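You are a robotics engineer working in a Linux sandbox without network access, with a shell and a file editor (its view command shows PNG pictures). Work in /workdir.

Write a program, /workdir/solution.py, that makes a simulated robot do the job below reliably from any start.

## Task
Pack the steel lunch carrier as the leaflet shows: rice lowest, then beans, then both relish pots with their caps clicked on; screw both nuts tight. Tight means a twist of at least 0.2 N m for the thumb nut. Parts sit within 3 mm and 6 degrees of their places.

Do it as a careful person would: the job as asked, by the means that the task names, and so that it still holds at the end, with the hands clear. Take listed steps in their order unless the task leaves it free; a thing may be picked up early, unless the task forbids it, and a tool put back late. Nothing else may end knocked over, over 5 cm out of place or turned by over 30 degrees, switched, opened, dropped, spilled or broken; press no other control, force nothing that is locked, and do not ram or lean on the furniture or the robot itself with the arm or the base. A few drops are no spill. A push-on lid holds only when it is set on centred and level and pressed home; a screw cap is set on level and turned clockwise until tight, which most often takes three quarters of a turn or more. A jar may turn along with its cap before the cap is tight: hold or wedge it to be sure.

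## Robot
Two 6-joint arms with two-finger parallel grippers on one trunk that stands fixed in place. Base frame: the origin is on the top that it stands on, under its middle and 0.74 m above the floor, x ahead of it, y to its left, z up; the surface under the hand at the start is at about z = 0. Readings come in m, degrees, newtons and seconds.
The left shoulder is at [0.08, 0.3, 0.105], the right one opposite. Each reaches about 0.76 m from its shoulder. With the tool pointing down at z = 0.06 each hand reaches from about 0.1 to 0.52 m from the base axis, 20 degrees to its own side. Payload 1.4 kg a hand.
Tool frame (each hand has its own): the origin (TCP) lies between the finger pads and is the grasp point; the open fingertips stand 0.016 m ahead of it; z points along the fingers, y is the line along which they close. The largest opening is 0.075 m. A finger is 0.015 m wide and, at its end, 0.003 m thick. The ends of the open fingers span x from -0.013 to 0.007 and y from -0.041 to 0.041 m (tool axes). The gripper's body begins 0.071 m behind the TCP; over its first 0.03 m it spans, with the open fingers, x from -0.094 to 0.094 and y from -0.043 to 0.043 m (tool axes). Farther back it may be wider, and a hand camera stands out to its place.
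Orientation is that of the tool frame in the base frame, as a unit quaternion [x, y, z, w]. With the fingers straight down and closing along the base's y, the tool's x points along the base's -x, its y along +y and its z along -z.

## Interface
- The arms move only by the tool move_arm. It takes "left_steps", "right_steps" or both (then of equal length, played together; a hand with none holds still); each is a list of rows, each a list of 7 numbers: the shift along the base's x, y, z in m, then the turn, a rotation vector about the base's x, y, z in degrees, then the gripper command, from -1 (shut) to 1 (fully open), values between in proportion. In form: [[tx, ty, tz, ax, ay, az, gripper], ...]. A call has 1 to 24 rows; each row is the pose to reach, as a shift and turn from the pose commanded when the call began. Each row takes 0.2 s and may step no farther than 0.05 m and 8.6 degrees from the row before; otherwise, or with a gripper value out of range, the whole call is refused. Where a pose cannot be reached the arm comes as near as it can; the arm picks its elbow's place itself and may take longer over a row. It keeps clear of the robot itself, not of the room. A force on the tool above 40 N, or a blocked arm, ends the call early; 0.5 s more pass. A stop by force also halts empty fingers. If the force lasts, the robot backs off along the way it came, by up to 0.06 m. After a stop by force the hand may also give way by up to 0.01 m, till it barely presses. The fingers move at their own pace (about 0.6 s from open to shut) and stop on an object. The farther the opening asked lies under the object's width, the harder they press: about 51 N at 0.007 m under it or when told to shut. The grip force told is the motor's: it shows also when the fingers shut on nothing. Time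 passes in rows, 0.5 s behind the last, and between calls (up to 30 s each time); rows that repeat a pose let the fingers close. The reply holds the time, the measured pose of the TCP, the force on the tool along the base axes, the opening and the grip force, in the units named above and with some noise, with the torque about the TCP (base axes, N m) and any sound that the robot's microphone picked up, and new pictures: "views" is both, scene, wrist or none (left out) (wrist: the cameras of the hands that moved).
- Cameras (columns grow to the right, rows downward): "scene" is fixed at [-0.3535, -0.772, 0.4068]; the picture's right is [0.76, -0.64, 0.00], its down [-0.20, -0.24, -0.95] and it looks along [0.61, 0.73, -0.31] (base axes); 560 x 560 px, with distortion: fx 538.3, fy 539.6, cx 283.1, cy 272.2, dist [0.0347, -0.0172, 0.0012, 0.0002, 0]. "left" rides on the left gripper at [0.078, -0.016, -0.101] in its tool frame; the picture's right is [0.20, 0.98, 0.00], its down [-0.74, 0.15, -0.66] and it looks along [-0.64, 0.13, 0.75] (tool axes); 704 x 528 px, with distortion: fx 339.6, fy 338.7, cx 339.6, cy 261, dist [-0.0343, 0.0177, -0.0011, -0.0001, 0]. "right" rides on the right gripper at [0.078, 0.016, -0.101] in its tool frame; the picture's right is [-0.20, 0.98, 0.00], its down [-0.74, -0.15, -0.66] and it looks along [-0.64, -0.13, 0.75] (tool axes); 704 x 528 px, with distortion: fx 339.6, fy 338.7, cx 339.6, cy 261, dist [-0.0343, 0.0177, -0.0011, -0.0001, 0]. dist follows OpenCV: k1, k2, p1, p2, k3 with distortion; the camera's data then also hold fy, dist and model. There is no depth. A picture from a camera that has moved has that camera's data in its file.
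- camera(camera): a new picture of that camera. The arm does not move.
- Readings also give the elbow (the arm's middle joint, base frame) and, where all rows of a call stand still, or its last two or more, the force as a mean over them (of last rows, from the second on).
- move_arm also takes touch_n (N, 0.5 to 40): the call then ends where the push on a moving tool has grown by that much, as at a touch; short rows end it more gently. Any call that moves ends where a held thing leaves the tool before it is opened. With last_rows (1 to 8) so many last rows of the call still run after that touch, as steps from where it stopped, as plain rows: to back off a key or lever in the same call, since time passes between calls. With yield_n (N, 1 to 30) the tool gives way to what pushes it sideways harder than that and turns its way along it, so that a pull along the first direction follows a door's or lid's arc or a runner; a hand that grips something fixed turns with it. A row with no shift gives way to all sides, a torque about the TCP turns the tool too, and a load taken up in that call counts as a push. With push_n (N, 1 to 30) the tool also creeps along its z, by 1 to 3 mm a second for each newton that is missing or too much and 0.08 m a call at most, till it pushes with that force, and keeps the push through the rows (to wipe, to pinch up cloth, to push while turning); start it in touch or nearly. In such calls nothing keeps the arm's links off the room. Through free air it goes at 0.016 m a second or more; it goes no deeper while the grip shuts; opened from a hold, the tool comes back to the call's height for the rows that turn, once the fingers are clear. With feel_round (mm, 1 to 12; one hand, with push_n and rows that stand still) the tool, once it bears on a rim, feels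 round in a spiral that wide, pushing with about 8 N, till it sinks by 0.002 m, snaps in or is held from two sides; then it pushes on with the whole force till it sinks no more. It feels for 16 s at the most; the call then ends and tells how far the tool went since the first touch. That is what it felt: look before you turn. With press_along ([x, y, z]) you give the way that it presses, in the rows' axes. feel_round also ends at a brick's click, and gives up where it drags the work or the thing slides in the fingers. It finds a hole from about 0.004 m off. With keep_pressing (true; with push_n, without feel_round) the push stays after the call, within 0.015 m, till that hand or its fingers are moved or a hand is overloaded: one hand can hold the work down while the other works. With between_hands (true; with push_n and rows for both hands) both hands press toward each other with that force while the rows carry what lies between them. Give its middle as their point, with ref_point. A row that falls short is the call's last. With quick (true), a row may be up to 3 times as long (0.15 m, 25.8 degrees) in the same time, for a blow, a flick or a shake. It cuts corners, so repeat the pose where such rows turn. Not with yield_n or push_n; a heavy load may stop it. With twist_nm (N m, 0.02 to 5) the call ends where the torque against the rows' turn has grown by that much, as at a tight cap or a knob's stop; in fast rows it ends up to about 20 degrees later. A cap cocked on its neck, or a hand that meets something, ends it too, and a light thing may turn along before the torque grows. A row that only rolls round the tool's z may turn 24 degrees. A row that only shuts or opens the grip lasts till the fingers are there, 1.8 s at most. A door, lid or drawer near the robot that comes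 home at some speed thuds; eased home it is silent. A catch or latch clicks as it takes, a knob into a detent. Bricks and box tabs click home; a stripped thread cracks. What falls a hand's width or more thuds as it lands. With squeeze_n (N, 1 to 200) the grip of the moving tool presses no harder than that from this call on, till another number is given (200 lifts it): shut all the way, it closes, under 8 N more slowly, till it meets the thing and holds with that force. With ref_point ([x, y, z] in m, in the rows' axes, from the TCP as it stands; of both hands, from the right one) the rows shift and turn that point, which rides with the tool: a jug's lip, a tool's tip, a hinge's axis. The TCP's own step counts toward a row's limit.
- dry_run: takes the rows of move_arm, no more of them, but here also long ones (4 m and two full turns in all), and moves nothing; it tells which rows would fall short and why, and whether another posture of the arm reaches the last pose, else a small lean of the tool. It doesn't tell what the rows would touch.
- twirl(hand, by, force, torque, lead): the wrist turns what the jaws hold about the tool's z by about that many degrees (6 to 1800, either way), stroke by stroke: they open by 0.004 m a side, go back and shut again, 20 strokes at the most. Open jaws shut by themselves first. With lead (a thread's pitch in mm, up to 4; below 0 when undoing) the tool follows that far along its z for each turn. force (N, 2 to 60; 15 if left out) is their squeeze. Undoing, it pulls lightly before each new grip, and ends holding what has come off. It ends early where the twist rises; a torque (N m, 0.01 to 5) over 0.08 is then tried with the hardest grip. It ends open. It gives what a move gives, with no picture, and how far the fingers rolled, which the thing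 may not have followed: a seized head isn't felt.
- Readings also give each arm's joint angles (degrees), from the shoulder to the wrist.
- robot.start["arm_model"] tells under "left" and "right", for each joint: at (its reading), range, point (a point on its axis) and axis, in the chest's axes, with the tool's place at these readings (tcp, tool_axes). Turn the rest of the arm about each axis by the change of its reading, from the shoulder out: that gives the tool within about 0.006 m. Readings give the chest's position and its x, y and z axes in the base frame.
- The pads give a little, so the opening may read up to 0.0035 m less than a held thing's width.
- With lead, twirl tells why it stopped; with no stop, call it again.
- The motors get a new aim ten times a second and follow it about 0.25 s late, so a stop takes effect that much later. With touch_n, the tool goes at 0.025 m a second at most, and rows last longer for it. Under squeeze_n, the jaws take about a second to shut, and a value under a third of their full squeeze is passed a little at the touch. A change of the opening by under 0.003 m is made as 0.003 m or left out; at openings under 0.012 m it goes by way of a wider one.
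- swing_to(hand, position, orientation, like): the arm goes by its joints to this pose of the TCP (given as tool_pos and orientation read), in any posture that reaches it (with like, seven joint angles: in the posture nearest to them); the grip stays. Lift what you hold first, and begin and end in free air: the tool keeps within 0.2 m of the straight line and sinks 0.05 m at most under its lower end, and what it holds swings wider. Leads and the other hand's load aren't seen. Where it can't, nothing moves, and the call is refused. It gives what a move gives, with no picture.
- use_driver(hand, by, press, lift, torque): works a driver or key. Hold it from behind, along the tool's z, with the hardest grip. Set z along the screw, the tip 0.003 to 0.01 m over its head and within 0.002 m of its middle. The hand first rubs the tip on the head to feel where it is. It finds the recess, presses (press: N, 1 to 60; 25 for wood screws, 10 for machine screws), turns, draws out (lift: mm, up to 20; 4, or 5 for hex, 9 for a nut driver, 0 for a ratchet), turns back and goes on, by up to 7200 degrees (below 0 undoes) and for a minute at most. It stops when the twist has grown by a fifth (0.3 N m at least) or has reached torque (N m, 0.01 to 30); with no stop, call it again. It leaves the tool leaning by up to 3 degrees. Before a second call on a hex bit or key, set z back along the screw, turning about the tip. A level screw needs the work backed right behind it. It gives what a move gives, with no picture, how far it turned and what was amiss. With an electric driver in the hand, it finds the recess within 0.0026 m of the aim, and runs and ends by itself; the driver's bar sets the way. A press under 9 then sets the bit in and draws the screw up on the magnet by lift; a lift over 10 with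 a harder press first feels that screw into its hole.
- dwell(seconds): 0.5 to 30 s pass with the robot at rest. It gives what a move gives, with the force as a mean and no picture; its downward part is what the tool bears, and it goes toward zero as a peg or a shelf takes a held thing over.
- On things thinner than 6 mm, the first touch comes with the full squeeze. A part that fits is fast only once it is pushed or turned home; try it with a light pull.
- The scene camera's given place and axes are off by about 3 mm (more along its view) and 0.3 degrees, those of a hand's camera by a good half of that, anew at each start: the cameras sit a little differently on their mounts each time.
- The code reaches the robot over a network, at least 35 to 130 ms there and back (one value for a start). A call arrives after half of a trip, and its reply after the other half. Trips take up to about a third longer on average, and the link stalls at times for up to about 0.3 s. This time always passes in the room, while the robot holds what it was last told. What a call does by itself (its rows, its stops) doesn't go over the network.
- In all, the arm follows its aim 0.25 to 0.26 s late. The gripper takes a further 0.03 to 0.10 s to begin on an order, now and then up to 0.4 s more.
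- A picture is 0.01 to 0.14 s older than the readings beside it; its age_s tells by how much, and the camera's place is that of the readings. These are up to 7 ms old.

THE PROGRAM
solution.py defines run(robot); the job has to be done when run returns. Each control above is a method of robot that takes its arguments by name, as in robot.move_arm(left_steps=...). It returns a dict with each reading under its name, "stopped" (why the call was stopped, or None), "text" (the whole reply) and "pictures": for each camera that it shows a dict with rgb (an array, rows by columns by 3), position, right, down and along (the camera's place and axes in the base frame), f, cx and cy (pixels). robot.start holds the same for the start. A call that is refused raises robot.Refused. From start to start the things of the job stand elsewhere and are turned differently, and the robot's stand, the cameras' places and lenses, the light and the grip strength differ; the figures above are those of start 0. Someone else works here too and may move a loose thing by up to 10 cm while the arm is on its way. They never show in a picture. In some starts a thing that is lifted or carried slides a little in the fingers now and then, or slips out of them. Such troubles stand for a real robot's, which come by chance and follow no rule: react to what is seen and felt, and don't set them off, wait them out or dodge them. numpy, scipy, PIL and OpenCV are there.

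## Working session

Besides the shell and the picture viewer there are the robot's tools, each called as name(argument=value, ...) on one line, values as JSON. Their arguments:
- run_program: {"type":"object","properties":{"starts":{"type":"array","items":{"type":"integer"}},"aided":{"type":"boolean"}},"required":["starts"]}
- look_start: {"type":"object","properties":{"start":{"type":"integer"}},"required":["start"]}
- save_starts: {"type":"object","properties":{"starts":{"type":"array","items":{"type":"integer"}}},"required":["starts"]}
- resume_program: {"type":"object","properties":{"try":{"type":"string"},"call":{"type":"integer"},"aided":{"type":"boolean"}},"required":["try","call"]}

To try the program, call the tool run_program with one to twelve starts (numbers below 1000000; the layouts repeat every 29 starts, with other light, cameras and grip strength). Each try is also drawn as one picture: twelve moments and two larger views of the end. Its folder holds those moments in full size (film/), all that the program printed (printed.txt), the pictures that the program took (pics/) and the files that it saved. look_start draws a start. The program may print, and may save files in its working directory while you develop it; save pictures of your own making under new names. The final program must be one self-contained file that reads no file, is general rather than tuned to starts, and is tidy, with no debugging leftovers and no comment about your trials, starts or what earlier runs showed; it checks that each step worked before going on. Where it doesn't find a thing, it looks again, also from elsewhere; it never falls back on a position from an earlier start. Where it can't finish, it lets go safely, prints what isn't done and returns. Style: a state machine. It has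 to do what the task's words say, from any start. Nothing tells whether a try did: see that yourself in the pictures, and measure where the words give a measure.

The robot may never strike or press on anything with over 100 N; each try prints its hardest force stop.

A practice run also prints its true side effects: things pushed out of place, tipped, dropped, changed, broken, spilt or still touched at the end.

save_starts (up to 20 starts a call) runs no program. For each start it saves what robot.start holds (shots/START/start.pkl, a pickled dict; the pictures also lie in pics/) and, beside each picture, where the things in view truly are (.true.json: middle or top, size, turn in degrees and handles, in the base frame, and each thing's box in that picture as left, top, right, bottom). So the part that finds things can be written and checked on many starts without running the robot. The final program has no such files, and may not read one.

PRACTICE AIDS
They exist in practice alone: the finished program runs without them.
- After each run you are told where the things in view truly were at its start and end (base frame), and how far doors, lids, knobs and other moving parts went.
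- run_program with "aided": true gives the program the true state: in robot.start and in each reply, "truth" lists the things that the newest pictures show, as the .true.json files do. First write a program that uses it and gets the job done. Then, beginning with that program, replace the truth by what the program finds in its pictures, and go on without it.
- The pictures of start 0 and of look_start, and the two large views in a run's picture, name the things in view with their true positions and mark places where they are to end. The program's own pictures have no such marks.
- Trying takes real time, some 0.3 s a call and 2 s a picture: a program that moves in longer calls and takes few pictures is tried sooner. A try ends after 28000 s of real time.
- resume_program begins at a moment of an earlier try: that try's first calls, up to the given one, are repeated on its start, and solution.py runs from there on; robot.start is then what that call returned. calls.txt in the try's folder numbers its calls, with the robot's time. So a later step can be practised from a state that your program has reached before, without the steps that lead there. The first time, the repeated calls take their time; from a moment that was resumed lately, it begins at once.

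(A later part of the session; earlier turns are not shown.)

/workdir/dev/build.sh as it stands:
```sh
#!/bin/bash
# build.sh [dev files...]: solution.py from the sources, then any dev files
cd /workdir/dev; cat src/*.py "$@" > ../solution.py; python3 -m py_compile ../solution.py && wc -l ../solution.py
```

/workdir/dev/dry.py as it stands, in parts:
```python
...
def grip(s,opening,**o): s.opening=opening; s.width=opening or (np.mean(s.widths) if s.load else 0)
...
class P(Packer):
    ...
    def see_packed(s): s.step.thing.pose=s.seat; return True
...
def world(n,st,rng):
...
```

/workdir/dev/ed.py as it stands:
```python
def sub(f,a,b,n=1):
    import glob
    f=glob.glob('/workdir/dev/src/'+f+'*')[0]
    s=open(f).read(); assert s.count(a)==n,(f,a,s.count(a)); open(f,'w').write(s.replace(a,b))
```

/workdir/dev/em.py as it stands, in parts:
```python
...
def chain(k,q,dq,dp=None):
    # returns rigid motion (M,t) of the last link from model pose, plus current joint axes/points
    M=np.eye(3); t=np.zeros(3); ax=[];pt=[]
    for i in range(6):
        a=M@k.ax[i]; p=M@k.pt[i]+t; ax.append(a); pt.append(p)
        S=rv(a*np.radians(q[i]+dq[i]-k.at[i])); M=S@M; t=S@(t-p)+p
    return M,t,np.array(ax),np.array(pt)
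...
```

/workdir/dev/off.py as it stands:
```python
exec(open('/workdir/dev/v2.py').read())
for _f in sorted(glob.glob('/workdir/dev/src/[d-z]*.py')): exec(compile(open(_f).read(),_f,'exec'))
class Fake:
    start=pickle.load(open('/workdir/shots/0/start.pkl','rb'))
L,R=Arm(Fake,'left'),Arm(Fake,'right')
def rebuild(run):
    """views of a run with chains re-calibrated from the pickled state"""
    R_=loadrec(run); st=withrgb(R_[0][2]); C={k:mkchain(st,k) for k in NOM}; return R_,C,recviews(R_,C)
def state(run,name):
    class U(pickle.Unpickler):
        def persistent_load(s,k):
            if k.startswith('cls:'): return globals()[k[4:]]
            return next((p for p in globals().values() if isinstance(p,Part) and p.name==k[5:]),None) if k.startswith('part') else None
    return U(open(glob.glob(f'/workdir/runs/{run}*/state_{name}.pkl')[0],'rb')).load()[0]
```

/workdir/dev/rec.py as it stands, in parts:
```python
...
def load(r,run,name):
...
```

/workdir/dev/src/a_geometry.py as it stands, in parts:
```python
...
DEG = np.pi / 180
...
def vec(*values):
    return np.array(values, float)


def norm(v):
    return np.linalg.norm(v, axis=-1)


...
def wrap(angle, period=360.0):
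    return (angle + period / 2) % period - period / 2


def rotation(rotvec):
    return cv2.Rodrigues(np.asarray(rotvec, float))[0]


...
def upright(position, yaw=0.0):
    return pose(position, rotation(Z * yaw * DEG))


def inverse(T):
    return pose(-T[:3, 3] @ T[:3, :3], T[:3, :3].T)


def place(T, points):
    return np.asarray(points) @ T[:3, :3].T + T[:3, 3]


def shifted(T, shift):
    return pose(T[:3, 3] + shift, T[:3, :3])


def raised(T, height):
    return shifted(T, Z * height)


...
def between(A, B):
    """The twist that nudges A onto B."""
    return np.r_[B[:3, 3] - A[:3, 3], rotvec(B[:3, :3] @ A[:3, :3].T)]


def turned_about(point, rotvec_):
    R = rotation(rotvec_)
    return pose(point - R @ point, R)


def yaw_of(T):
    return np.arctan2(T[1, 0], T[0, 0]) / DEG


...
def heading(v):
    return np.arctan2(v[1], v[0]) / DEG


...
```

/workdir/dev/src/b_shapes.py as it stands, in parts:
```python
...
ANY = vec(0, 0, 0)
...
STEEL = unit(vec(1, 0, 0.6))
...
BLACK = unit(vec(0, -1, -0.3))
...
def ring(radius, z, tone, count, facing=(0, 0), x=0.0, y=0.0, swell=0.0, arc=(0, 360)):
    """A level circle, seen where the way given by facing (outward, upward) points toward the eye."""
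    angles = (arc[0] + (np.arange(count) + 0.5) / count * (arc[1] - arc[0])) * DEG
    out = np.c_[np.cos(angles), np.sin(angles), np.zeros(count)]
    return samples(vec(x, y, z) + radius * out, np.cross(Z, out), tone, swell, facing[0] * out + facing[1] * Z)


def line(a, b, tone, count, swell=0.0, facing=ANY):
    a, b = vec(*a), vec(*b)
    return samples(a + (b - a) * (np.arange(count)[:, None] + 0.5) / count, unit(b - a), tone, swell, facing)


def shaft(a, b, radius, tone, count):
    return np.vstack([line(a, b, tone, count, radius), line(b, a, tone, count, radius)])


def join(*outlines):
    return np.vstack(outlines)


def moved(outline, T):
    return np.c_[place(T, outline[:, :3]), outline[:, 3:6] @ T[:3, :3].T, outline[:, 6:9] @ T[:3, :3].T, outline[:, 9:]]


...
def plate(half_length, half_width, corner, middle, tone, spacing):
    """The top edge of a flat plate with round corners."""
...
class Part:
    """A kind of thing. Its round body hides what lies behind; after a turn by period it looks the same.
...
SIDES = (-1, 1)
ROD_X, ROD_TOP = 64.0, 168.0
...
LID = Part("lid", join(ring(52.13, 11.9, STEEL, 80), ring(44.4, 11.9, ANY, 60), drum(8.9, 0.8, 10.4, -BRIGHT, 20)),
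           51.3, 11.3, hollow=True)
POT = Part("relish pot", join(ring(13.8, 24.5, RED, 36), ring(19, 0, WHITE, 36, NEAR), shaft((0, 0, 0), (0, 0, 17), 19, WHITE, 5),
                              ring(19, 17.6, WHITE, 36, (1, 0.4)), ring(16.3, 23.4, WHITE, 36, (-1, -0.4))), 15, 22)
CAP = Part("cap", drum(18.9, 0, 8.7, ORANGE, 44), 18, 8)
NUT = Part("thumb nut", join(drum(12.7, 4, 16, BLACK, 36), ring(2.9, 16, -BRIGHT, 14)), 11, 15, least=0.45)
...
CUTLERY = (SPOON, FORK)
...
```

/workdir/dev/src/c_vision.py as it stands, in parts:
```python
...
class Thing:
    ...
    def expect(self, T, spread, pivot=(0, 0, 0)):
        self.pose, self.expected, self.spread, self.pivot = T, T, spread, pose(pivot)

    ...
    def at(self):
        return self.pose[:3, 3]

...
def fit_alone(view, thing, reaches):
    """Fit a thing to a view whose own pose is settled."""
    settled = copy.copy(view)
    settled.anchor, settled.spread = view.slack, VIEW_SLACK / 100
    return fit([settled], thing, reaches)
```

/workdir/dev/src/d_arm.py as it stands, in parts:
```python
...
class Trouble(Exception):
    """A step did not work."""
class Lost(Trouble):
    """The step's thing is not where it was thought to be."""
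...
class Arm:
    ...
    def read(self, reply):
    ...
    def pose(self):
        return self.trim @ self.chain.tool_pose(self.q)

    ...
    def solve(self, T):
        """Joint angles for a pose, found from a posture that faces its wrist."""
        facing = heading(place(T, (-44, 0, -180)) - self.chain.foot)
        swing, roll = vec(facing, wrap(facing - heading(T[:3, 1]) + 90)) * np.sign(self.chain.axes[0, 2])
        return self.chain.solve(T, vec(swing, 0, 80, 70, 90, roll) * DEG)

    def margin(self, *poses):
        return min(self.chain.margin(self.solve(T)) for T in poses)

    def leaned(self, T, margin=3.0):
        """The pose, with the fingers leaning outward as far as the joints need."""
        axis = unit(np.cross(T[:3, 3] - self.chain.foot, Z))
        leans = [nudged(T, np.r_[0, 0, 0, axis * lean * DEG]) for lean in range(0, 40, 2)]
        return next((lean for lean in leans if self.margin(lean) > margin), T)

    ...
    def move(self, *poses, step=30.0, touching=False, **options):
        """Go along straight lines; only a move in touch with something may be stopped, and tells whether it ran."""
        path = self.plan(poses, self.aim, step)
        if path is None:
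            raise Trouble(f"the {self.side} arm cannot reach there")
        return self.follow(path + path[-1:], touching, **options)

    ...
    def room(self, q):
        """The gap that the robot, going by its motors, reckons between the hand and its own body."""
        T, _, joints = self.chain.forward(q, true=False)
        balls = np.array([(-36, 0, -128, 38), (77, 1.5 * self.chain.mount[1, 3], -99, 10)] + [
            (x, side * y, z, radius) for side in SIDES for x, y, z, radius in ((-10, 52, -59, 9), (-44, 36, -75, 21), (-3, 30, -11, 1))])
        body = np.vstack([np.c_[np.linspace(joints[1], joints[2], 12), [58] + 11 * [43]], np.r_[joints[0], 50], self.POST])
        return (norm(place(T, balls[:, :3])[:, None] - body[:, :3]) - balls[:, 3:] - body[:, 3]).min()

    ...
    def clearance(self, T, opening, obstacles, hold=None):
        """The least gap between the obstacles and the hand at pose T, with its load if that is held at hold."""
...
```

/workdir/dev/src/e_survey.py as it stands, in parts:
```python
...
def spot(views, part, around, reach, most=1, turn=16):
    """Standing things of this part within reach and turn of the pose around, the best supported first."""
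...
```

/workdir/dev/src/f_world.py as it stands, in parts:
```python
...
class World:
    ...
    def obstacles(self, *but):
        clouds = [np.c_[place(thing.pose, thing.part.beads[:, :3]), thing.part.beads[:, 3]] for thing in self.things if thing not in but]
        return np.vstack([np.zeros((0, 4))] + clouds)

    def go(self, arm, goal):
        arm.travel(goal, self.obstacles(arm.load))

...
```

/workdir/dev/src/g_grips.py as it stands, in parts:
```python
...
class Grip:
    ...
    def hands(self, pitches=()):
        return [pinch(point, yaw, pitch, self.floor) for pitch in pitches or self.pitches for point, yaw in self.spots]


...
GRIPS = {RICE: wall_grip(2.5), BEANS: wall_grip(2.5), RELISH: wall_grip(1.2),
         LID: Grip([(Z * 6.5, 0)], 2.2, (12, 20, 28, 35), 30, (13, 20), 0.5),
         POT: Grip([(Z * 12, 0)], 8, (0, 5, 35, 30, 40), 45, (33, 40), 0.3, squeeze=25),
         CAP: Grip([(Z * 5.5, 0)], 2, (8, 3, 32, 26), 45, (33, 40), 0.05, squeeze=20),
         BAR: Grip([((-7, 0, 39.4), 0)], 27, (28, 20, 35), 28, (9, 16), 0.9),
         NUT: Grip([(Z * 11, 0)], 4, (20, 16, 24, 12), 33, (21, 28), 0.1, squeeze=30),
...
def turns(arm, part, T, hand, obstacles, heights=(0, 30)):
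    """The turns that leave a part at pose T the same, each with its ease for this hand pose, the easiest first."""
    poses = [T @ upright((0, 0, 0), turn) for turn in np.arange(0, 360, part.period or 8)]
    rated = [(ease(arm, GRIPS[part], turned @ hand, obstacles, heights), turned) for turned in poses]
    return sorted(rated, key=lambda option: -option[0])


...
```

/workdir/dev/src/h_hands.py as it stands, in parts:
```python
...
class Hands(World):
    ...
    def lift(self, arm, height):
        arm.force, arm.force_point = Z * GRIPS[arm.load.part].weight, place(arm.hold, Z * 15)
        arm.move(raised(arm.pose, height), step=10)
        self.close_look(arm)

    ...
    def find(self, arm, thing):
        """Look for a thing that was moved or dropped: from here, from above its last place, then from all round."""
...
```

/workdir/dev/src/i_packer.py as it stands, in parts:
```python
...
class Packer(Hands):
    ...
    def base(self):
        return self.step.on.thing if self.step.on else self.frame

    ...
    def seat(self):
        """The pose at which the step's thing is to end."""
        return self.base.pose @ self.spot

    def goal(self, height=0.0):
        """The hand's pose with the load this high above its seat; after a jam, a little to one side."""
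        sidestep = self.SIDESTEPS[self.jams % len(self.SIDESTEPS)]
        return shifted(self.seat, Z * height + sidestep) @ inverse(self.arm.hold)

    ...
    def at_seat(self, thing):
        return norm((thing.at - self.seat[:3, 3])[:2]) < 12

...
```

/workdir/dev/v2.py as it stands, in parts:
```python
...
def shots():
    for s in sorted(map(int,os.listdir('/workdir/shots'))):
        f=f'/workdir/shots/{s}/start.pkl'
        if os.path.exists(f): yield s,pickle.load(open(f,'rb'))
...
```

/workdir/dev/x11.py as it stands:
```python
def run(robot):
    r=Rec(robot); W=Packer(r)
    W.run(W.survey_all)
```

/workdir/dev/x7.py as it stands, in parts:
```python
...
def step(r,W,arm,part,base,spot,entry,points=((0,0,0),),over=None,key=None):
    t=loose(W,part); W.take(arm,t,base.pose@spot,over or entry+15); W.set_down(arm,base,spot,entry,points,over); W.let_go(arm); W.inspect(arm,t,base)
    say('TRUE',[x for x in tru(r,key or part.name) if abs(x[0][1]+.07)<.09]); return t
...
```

```bash
cd /workdir/dev; cat > /tmp/e.py <<'EOF'
from ed import sub
sub('b_','''BAR = Part("carrying bar", join(plate(75, 10.1, 0, (0, 0, 5.1), STEEL, 5.3), shaft((-18, 0, 39.4), (18, 0, 39.4), 6.6, BLACK, 8),
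                                *[ring(3.58, 5.1, -STEEL, 14, x=side * ROD_X) for side in SIDES]), period=180,
           unseen=[(side * 24, 0, z, 4) for side in SIDES for z in range(8, 40, 4)],
           screens=[((0, 0, 2.5), (74.5, 9.6, 2.2)), ((0, 0, 39.4), (18, 4.6, 4.6)), *[((side * 24, 0, 22), (3, 3, 18)) for side in SIDES]])''',
'''GRIP_ENDS = join(*[ring(5.1, z, BLACK, count, (0, 1), swell=1.58, arc=arc)
                   for z, count, arc in ((16.5, 6, (-85, -25)), (16.5, 6, (25, 85)), (-16.5, 8, (110, 250)))])
HALF_BAR = join(moved(GRIP_ENDS, pose((0, 0, 39.3), rotation(Y * 90 * DEG))), line((-16, 0, 39.3), (16, 0, 39.3), BLACK, 8, 6.67),
                ring(3.59, 5.1, ANY, 18, x=ROD_X), ring(2.58, 5.1, ANY, 12, (1, -0.5), x=26), shaft((26, 0, 18), (26, 0, 29), 3, ANY, 3))
BAR = Part("carrying bar", join(plate(75, 10.1, 0, (0, 0, 5.1), ANY, 5.3), HALF_BAR, moved(HALF_BAR, upright((0, 0, 0), 180))), period=180,
           unseen=[(side * 26, 0, z, 3.5) for side in SIDES for z in range(8, 40, 4)],
           screens=[((0, 0, 2.5), (74.5, 9.6, 2.2)), ((0, 0, 39.3), (16, 4.5, 4.5)), *[((side * 26, 0, 23), (1.6, 1.6, 16)) for side in SIDES]])''')
sub('h_','''        for spread, bonus in ((firm, 0.06), (slid, 0)):
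            load.expect(held, spread, pinched)
''','''        for spread, bonus, along in ((firm, 0.06, 0), (slid, 0, 0), (slid, 0, -4), (slid, 0, 4))[:4 if load.part is BAR else 2]:
            load.expect(held @ pose(X * along), spread, pinched)
''')
sub('g_','''def suited_hands(''','''def drawn_up(arm, part, T, hand, height):
    """The hand that holds a part this high above pose T; cutlery is turned in its hole as far as the joints need."""
    angles = (0, 15, -15, 30, -30, 45, -45, 60, -60) if part in CUTLERY else (0,)
    poses = [raised(T @ upright((0, 0, 0), angle) @ hand, height) for angle in angles]
    return next((above for above in poses if arm.margin(above) > 4), poses[0])


def suited_hands(''')
sub('g_','(0, GRIPS[thing.part].lift))','(0, 12 if thing.part in CUTLERY else 30))')
sub('h_','''    def lift(self, arm, height):
        arm.force, arm.force_point = Z * GRIPS[arm.load.part].weight, place(arm.hold, Z * 15)
        arm.move(raised(arm.pose, height), step=10)
''','''    def lift(self, arm, goal):
        arm.force, arm.force_point = Z * GRIPS[arm.load.part].weight, place(arm.hold, Z * 15)
        arm.move(goal, step=10)
''')
sub('h_','''        self.go(arm, raised(goal, GRIPS[thing.part].lift))
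        arm.move(raised(goal, 4), step=12)''','''        self.go(arm, drawn_up(arm, thing.part, goal @ arm.hold, inverse(arm.hold), GRIPS[thing.part].lift))
        arm.move(raised(goal, 4), step=12)''')
sub('i_','''        self.go(arm, raised(thing.pose @ self.hand, 30))''','''        self.go(arm, arm.leaned(raised(thing.pose @ self.hand, 30), 1))''')
sub('i_','''            self.lift(arm, max(self.seat[2, 3] + self.step.entry + 12 - thing.at[2], 10))''','''            self.lift(arm, raised(arm.pose, max(self.seat[2, 3] + self.step.entry + 12 - thing.at[2], 10)))''')
sub('i_','''            self.lift(arm, grip.lift)''','''            self.lift(arm, drawn_up(arm, thing.part, arm.pose @ arm.hold, inverse(arm.hold), grip.lift))''')
sub('i_','''            fits.append((fit_alone(view, thing, self.NEARING[1:]) + bonus, thing.pose))
        quality, thing.pose = max(fits, key=lambda option: option[0])''','''            quality = fit_alone(view, thing, self.NEARING[1:])
            fits.append(((quality + bonus) * (bonus > 0 or thing.at[2] > self.seat[2, 3] - 1.5), thing.pose))
        quality, thing.pose = max(fits, key=lambda option: option[0])''')
sub('i_','''        if not self.see_packed():
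            self.go(arm, arm.leaned(turned_about(thing.at, Z * 25 * DEG * np.sign(arm.q[5] * arm.chain.axes[0, 2])) @ raised(arm.pose, 15)))
            if not self.see_packed():
                raise Lost(f"the {step.part.name} does not show in its place")
        error = between(self.seat, thing.pose)
        if step.part is NUT and thing not in self.packed:
            self.packed.append(thing)
        if norm(error[:2]) > 3 or error[2] > 3 or norm(error[3:]) > 6 * DEG:
            raise Trouble(f"the {step.part.name} does not sit in its place")
        if step.part is CAP and "snap" not in arm.heard:
            raise Trouble(f"the {step.name} has not clicked")
        thing.pose = shifted(self.base.pose @ pose(self.spot[:3, 3]), error[:3] * vec(1, 1, 0) * (step.part in (LID, POT)))''',
'''        shows = self.see_packed()
        if not (shows and self.sits(thing)):
            self.go(arm, arm.leaned(turned_about(thing.at, Z * 25 * DEG * np.sign(arm.q[5] * arm.chain.axes[0, 2])) @ raised(arm.pose, 15)))
            if not (self.see_packed() or shows):
                raise Lost(f"the {step.part.name} does not show in its place")
        if step.part is NUT and thing not in self.packed:
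            self.packed.append(thing)
        if step.part is CAP and "snap" not in arm.heard:
            raise Trouble(f"the {step.name} has not clicked")
        if step.part is not CAP and not self.sits(thing):
            raise Trouble(f"the {step.part.name} does not sit in its place")
        play = (thing.at - self.seat[:3, 3]) * vec(1, 1, 0) * (step.part in (LID, POT))
        thing.pose = shifted(self.base.pose @ pose(self.spot[:3, 3]), play)''')
sub('i_','''    def at_seat(self, thing):
        return norm((thing.at - self.seat[:3, 3])[:2]) < 12
''','''    def at_seat(self, thing, within=12):
        return norm((thing.at - self.seat[:3, 3])[:2]) < within

    def sits(self, thing):
        error = between(self.seat, thing.pose)
        return self.at_seat(thing, 3) and error[2] < 3 and norm(error[3:]) < 6 * DEG
''')
sub('i_','''        """Find the step's thing again after it was moved or has left the fingers."""
        arm, thing = self.arm, self.step.thing
        if arm.load:
            thing.pose, arm.load, arm.force = arm.pose @ arm.hold, None, np.zeros(3)
            arm.grip(GRIPS[thing.part].opening)
            arm.move(arm.leaned(raised(arm.pose, 25), 1), step=10)
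        thing.outline = thing.part.outline
        if self.at_seat(thing) and self.see_packed():
            return self.inspect
        self.find(arm, thing)
        return self.start_over
''','''        """The step's thing was moved or has left the fingers; near its seat it may have fallen into it."""
        arm, thing = self.arm, self.step.thing
        thing.outline = thing.part.outline
        if arm.load:
            thing.pose, arm.load, arm.force = arm.pose @ arm.hold, None, np.zeros(3)
            arm.grip(GRIPS[thing.part].opening)
            arm.move(arm.leaned(raised(arm.pose, 25), 1), step=10)
        if self.at_seat(thing, 60):
            self.go(arm, arm.leaned(self.goal(self.step.over + 15)))
            if self.see_packed():
                return self.inspect
        return self.look_round

    def look_round(self):
        self.find(self.arm, self.step.thing)
        return self.start_over
''')
sub('i_','''        if self.troubles > self.MOST_TROUBLES or state == self.seek:
            return self.give_up
''','''        if self.troubles > self.MOST_TROUBLES or state == self.look_round:
            return self.give_up
        if state == self.seek:
            return self.look_round
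''')
EOF
PYTHONPATH=. python3 /tmp/e.py && (V=1 python3 dry.py 5 | grep -A14 "===== right relish pot" | head -40 | cut -c1-200; python3 dry.py 1 7 )
```

```text
===== right relish pot
> start_over 75
> choose 75
  suited [(np.float64(3.3), 5), (np.float64(0.8), 0), (np.float64(-5.1), 40), (np.float64(-5.6), 30), (-inf, 35)]
right relish pot: the right relish pot cannot be gripped
TROUBLE the right relish pot cannot be gripped 75
> start_over 75
> choose 75
  suited [(np.float64(3.3), 5), (np.float64(0.8), 0), (np.float64(-5.1), 40), (np.float64(-5.6), 30), (-inf, 35)]
right relish pot: the right relish pot cannot be gripped
TROUBLE the right relish pot cannot be gripped 75
> start_over 75
> choose 75
  suited [(np.float64(3.3), 5), (np.float64(0.8), 0), (np.float64(-5.1), 40), (np.float64(-5.6), 30), (-inf, 35)]
right relish pot: the right relish pot cannot be gripped
1 [213. -73.] -89 50s narrow [6] aside 1 arc [115, 110] [] [] {}
7 [239. -82.] -95 47s narrow [] aside 0 arc [110, 110] [] [] {}
```

```bash
cd /workdir/dev; cat > cut3.py <<'EOF'
LIB=1
exec(open('/workdir/dev/dry.py').read())
S=dict(shots())
n=5
W=world(n,S[n],np.random.default_rng(n)); arm=W.right
print(n,'cal',arm.chain.calibration[3:6]/DEG,'frame',W.frame.at,yaw_of(W.frame.pose))
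for t in W.things: print(t.part.name,t.at)
for t in W.things:
    if t.part is POT:
        for p in (5,0,-12,-22,-30):
            h=GRIPS[POT].hands((p,))[0]; e,T=turns(arm,POT,t.pose,h,W.obstacles(t))[0]; H=T@h; q=arm.solve(H)
            print(t.at,p,round(e,1),round(wrap(heading(H[:3,1])-90)),q/DEG,arm.room(q),arm.clearance(H,45,W.obstacles(t)))
EOF
python3 cut3.py;  V=1 python3 dry.py 5 | grep -A14 "===== left relish pot" | head -20 | cut -c1-200
```

```text
5 cal [-6.24 -0.58 -0.55] frame [227.25 -81.02   0.  ] -94.0
rice tin [194.31 314.     8.  ]
lid [352.31 444.     8.  ]
bean tin [194.31 184.     8.  ]
lid [352.31 314.     8.  ]
relish tin [194.31 444.     8.  ]
lid [352.31 184.     8.  ]
relish pot [ 149.31 -289.      8.  ]
carrying bar [ 279.31 -266.      8.  ]
spoon [ 309.31 -356.      8.  ]
fork [ 309.31 -406.      8.  ]
thumb nut [ 149.31 -396.      8.  ]
cap [ 217.31 -289.      8.  ]
thumb nut [ 217.31 -396.      8.  ]
relish pot [ 149.31 -221.      8.  ]
cap [ 217.31 -221.      8.  ]
frame [227.25 -81.02   0.  ]
[ 149.31 -289.      8.  ] 5 -inf -180 [   9.9   -49.36  153.03   87.96   89.62 -169.59] -40.36460665115264 23.029178897942913
[ 149.31 -289.      8.  ] 0 -7.1 -12 [  0.79 -29.07 147.1   68.5   90.58  13.34] -3.084892093480846 14.749999999999986
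[ 149.31 -289.      8.  ] -12 -4.0 -12 [ -1.92 -13.92 141.68  70.77  88.49  10.42] 0.4533444567740901 7.885496185483573
[ 149.31 -289.      8.  ] -22 -1.1 -12 [ -3.34  -2.07 136.86  73.83  87.33   8.6 ] 6.6961311228491525 -0.7032008127776788
[ 149.31 -289.      8.  ] -30 -4.6 -28 [-13.57   5.39 134.57  76.17  83.43  13.18] 11.568461636261219 3.5832152965841786
[ 149.31 -221.      8.  ] 5 3.0 14 [ 35.86 -27.58 145.63  63.62  92.16  22.36] 5.066124377676843 3.2574335195208723
[ 149.31 -221.      8.  ] 0 5.5 6 [ 31.75 -22.26 143.5   65.16  90.3   26.31] 7.613479053470627 9.629221114662808
[ 149.31 -221.      8.  ] -12 8.9 6 [ 27.07  -8.73 137.61  68.95  85.98  21.15] 21.898809603277442 8.525920860600833
[ 149.31 -221.      8.  ] -22 8.2 94 [ 65.91  -1.37 135.59  71.84 100.44 -25.94] 11.628960943572054 17.06760782554428
[ 149.31 -221.      8.  ] -30 6.1 102 [ 72.58   5.12 133.99  74.04 104.57 -25.72] 16.642382045941687 12.60292667900248
===== left relish pot
> start_over 57
> choose 58
  suited [(5.5, 40), (np.float64(5.3), 35), (np.float64(3.6), 30), (np.float64(-0.0), 0), (np.float64(-3.0), 5)]
  grasp relish pot 8.907887194602285 [ 149.31 -221.      8.  ] pitch 12.000000000000028 yaw 6.0
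  spot 21 4 8.80762240961417 [ 230. -350.    8.]
> pick 58
  shut 36.5 0.1 [-0. -0. -0. -0.  0. -0.]
> put_aside 61
> choose 66
  suited [(5.5, 40), (np.float64(5.3), 35), (np.float64(3.6), 30), (np.float64(-0.0), 0), (np.float64(-3.0), 5)]
  grasp relish pot 8.80762304811378 [ 230. -350.    8.] pitch 40.0 yaw -45.99999983158517
> pick 66
  shut 36.5 0.1 [-0. -0. -0. -0.  0.  0.]
> carry 69
```

```bash
cd /workdir/dev; python3 - <<'EOF'
from ed import sub
sub('g_','UPRIGHT_PITCHES = (0, -12, -22)','UPRIGHT_PITCHES = (0, -12, -22, -17, -19.5, -27)')
EOF
python3 dry.py 5; ./build.sh rec.py x11.py
```

```text
5 [227. -81.] -94 56s narrow [] aside 1 arc [] [] [] {'right relish pot: the right relish pot cannot be gripped': 11, 'Not done: right relish pot, cap of the left relish pot, cap of the rig': 1}
1912 ../solution.py
```

run_program(starts=[20,1,7,5], aided=true)

```text
start 20: the program ran to its end; ended at 1455 s after 733 calls; force stops 0; side effects: none; picture: runs/035_start20/film.png
truly, at the start (base frame, m): lunch carrier frame middle [0.269, -0.086, 0.084], turned -91.0 degrees; rice tin middle [0.205, 0.314, 0.031], turned 0.0 degrees; dished tin lid middle [0.363, 0.444, 0.015], turned 180.0 degrees; bean tin middle [0.205, 0.184, 0.031], turned 0.0 degrees; dished tin lid middle [0.363, 0.314, 0.015], turned 180.0 degrees; relish tin middle [0.205, 0.444, 0.031], turned 0.0 degrees; dished tin lid middle [0.363, 0.184, 0.015], turned 180.0 degrees; relish pot middle [0.163, -0.305, 0.02], turned -175.0 degrees; carrying bar middle [0.29, -0.272, 0.032], turned -85.0 degrees; red lunch spoon middle [0.328, -0.359, 0.078], turned -85.0 degrees; blue lunch fork middle [0.332, -0.409, 0.077], turned -85.0 degrees; relish pot cap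 middle [0.225, -0.232, 0.013], turned -175.0 degrees; thumb nut middle [0.171, -0.412, 0.016], turned -175.0 degrees; relish pot cap middle [0.23, -0.3, 0.013], turned -175.0 degrees; thumb nut middle [0.239, -0.406, 0.016], turned -175.0 degrees; large green board middle [0.275, 0.314, 0.004], turned -90.0 degrees
truly, at the end (base frame, m): lunch carrier frame middle [0.268, -0.086, 0.084], turned -92.0 degrees; rice tin middle [0.254, -0.086, 0.029], turned -92.0 degrees; dished tin lid middle [0.255, -0.084, 0.143], turned 88.0 degrees; bean tin middle [0.254, -0.086, 0.077], turned -92.0 degrees; dished tin lid middle [0.253, -0.087, 0.047], turned 159.0 degrees; relish tin middle [0.254, -0.085, 0.124], turned -92.0 degrees; dished tin lid middle [0.253, -0.086, 0.095], turned 168.0 degrees; carrying bar middle [0.254, -0.086, 0.173], turned -92.0 degrees; blue lunch fork middle [0.325, -0.118, 0.075], turned 87.0 degrees; thumb nut middle [0.251, -0.149, 0.163], turned 128.0 degrees; thumb nut middle [0.256, -0.021, 0.164], turned -22.0 degrees; large green board middle [0.275, 0.314, 0.004], turned -90.0 degrees; small green board middle [0.249, -0.32, 0.019], turned -85.0 degrees; green checked napkin middle [0.552, 0.398, 0.02], its own corners [[0.562, 0.414, 0.001], [0.458, 0.465, 0.001], [0.479, 0.312, 0.001], [0.632, 0.33, 0.011]], 27% lying open; lunch carrier leaflet middle [0.522, -0.111, 0.133], turned -88.0 degrees
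fork: the fork does not go in
The lunch carrier is packed.

start 1: the program ran to its end; ended at 1473 s after 731 calls; force stops 0; side effects: none; picture: runs/035_start1/film.png
truly, at the start (base frame, m): lunch carrier frame middle [0.233, -0.073, 0.084], turned -89.0 degrees; rice tin middle [0.205, 0.314, 0.031], turned 0.0 degrees; dished tin lid middle [0.363, 0.444, 0.015], turned 180.0 degrees; bean tin middle [0.205, 0.184, 0.031], turned 0.0 degrees; dished tin lid middle [0.363, 0.314, 0.015], turned 180.0 degrees; relish tin middle [0.205, 0.444, 0.031], turned 0.0 degrees; dished tin lid middle [0.363, 0.184, 0.015], turned 180.0 degrees; relish pot middle [0.16, -0.289, 0.02], turned 180.0 degrees; carrying bar middle [0.29, -0.266, 0.032], turned -90.0 degrees; red lunch spoon middle [0.32, -0.356, 0.078], turned -90.0 degrees; blue lunch fork middle [0.32, -0.406, 0.077], turned -90.0 degrees; relish pot cap middle [0.228, -0.221, 0.013], turned 180.0 degrees; thumb nut middle [0.16, -0.396, 0.016], turned 180.0 degrees; relish pot cap middle [0.228, -0.289, 0.013], turned 180.0 degrees; thumb nut middle [0.228, -0.396, 0.016], turned 180.0 degrees; large green board middle [0.275, 0.314, 0.004], turned -90.0 degrees
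truly, at the end (base frame, m): lunch carrier frame middle [0.233, -0.073, 0.084], turned -89.0 degrees; rice tin middle [0.218, -0.072, 0.029], turned -89.0 degrees; dished tin lid middle [0.22, -0.074, 0.143], turned 92.0 degrees; bean tin middle [0.219, -0.072, 0.077], turned -89.0 degrees; dished tin lid middle [0.217, -0.072, 0.047], turned 163.0 degrees; relish tin middle [0.219, -0.073, 0.124], turned -89.0 degrees; dished tin lid middle [0.219, -0.073, 0.095], turned 170.0 degrees; carrying bar middle [0.219, -0.073, 0.173], turned -89.0 degrees; red lunch spoon middle [0.29, -0.041, 0.076], turned 92.0 degrees; blue lunch fork middle [0.291, -0.101, 0.075], turned 91.0 degrees; thumb nut middle [0.22, -0.137, 0.163], turned 135.0 degrees; thumb nut middle [0.217, -0.009, 0.164], turned -9.0 degrees; large green board middle [0.275, 0.314, 0.004], turned -90.0 degrees; small green board middle [0.245, -0.311, 0.019], turned -90.0 degrees; green checked napkin middle [0.552, 0.398, 0.02], its own corners [[0.562, 0.414, 0.001], [0.458, 0.465, 0.001], [0.479, 0.312, 0.001], [0.632, 0.33, 0.011]], 27% lying open; lunch carrier leaflet middle [0.51, -0.113, 0.133], turned -92.0 degrees
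cap of the left relish pot: the cap of the left relish pot does not go home
The lunch carrier is packed.

start 7: the program ran to its end; ended at 1509 s after 764 calls; force stops 0; side effects: none; picture: runs/035_start7/film.png
truly, at the start (base frame, m): lunch carrier frame middle [0.261, -0.083, 0.084], turned -95.0 degrees; rice tin middle [0.255, 0.314, 0.031], turned 0.0 degrees; dished tin lid middle [0.413, 0.444, 0.015], turned 180.0 degrees; bean tin middle [0.255, 0.184, 0.031], turned 0.0 degrees; dished tin lid middle [0.413, 0.314, 0.015], turned 180.0 degrees; relish tin middle [0.255, 0.444, 0.031], turned 0.0 degrees; dished tin lid middle [0.413, 0.184, 0.015], turned 180.0 degrees; relish pot middle [0.21, -0.289, 0.02], turned 180.0 degrees; carrying bar middle [0.34, -0.266, 0.032], turned -90.0 degrees; red lunch spoon middle [0.37, -0.356, 0.078], turned -90.0 degrees; blue lunch fork middle [0.37, -0.406, 0.077], turned -90.0 degrees; relish pot cap middle [0.278, -0.221, 0.013], turned 180.0 degrees; thumb nut middle [0.21, -0.396, 0.016], turned 180.0 degrees; relish pot cap middle [0.278, -0.289, 0.013], turned 180.0 degrees; thumb nut middle [0.278, -0.396, 0.016], turned 180.0 degrees; large green board middle [0.325, 0.314, 0.004], turned -90.0 degrees
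truly, at the end (base frame, m): lunch carrier frame middle [0.261, -0.083, 0.084], turned -95.0 degrees; rice tin middle [0.247, -0.082, 0.029], turned -95.0 degrees; dished tin lid middle [0.247, -0.083, 0.095], turned 118.0 degrees; bean tin middle [0.246, -0.082, 0.077], turned -95.0 degrees; dished tin lid middle [0.247, -0.081, 0.047], turned 158.0 degrees; relish tin middle [0.247, -0.081, 0.124], turned -95.0 degrees; dished tin lid middle [0.247, -0.08, 0.143], turned 126.0 degrees; carrying bar middle [0.247, -0.081, 0.173], turned 85.0 degrees; red lunch spoon middle [0.32, -0.058, 0.076], turned 86.0 degrees; blue lunch fork middle [0.316, -0.117, 0.075], turned 85.0 degrees; thumb nut middle [0.252, -0.018, 0.164], turned -20.0 degrees; thumb nut middle [0.241, -0.145, 0.163], turned 94.0 degrees; large green board middle [0.325, 0.314, 0.004], turned -90.0 degrees; small green board middle [0.295, -0.311, 0.019], turned -90.0 degrees; lunch carrier leaflet middle [0.555, -0.106, 0.133], turned -89.0 degrees; green checked napkin middle [0.602, 0.398, 0.02], its own corners [[0.612, 0.414, 0.001], [0.508, 0.465, 0.001], [0.529, 0.312, 0.001], [0.682, 0.33, 0.011]], 27% lying open
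left relish pot: the right arm was stopped on its way
left relish pot: the right arm was stopped on its way
carrying bar: the carrying bar is not in the fingers
left thumb nut: the left thumb nut does not go home
spoon: the spoon does not go in
fork: the fork is not where it was
The lunch carrier is packed.

start 5: the program ran to its end; ended at 669 s after 446 calls; force stops 0; side effects: none; picture: runs/035_start5/film.png
truly, at the start (base frame, m): lunch carrier frame middle [0.252, -0.082, 0.084], turned -94.0 degrees; rice tin middle [0.205, 0.314, 0.031], turned 0.0 degrees; dished tin lid middle [0.363, 0.444, 0.015], turned 180.0 degrees; bean tin middle [0.205, 0.184, 0.031], turned 0.0 degrees; dished tin lid middle [0.363, 0.314, 0.015], turned 180.0 degrees; relish tin middle [0.205, 0.444, 0.031], turned 0.0 degrees; dished tin lid middle [0.363, 0.184, 0.015], turned 180.0 degrees; relish pot middle [0.16, -0.289, 0.02], turned 180.0 degrees; carrying bar middle [0.29, -0.266, 0.032], turned -90.0 degrees; red lunch spoon middle [0.32, -0.356, 0.078], turned -90.0 degrees; blue lunch fork middle [0.32, -0.406, 0.077], turned -90.0 degrees; thumb nut middle [0.16, -0.396, 0.016], turned 180.0 degrees; relish pot cap middle [0.228, -0.289, 0.013], turned 180.0 degrees; thumb nut middle [0.228, -0.396, 0.016], turned 180.0 degrees; large green board middle [0.275, 0.314, 0.004], turned -90.0 degrees; small green board middle [0.245, -0.311, 0.019], turned -90.0 degrees
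truly, at the end (base frame, m): lunch carrier frame middle [0.252, -0.082, 0.084], turned -94.0 degrees; rice tin middle [0.237, -0.081, 0.029], turned -94.0 degrees; dished tin lid middle [0.363, 0.444, 0.015], turned 180.0 degrees; bean tin middle [0.237, -0.081, 0.077], turned -94.0 degrees; dished tin lid middle [0.238, -0.081, 0.048], turned 158.0 degrees; relish tin middle [0.237, -0.08, 0.125], turned -94.0 degrees; dished tin lid middle [0.237, -0.08, 0.096], turned 166.0 degrees; carrying bar middle [0.29, -0.266, 0.032], turned -90.0 degrees; red lunch spoon middle [0.32, -0.356, 0.078], turned -90.0 degrees; blue lunch fork middle [0.32, -0.406, 0.077], turned -90.0 degrees; thumb nut middle [0.16, -0.396, 0.016], turned -180.0 degrees; relish pot cap middle [0.235, -0.29, 0.013], turned 179.0 degrees; thumb nut middle [0.228, -0.396, 0.016], turned -180.0 degrees; large green board middle [0.275, 0.314, 0.004], turned -90.0 degrees; small green board middle [0.245, -0.311, 0.019], turned -90.0 degrees; green checked napkin middle [0.552, 0.398, 0.02], its own corners [[0.562, 0.414, 0.001], [0.458, 0.465, 0.001], [0.479, 0.312, 0.001], [0.632, 0.33, 0.011]], 27% lying open
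left relish pot: the right arm was stopped on its way
cap of the left relish pot: something is in the way of the cap of the left relish pot
cap of the left relish pot: something is in the way of the cap of the left relish pot
cap of the left relish pot: something is in the way of the cap of the left relish pot
cap of the right relish pot: something is in the way of the cap of the right relish pot
cap of the right relish pot: something is in the way of the cap of the right relish pot
cap of the right relish pot: something is in the way of the cap of the right relish pot
cap of the right relish pot: something is in the way of the cap of the right relish pot
cap of the right relish pot: something is in the way of the cap of the right relish pot
cap of the right relish pot: something is in the way of the cap of the right relish pot
cap of the right relish pot: something is in the way of the cap of the right relish pot
cap of the right relish pot: something is in the way of the cap of the right relish pot
cap of the right relish pot: something is in the way of the cap of the right relish pot
cap of the right relish pot: something is in the way of the cap of the right relish pot
cap of the right relish pot: something is in the way of the cap of the right relish pot
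Not done: cap of the right relish pot, lid of the relish tin, carrying bar, left thumb nut, right thumb nut, tightening of the right thumb nut, tightening of the left thumb nut, second tightening of the right thumb nut, second tightening of the left thumb nut, spoon, fork
```

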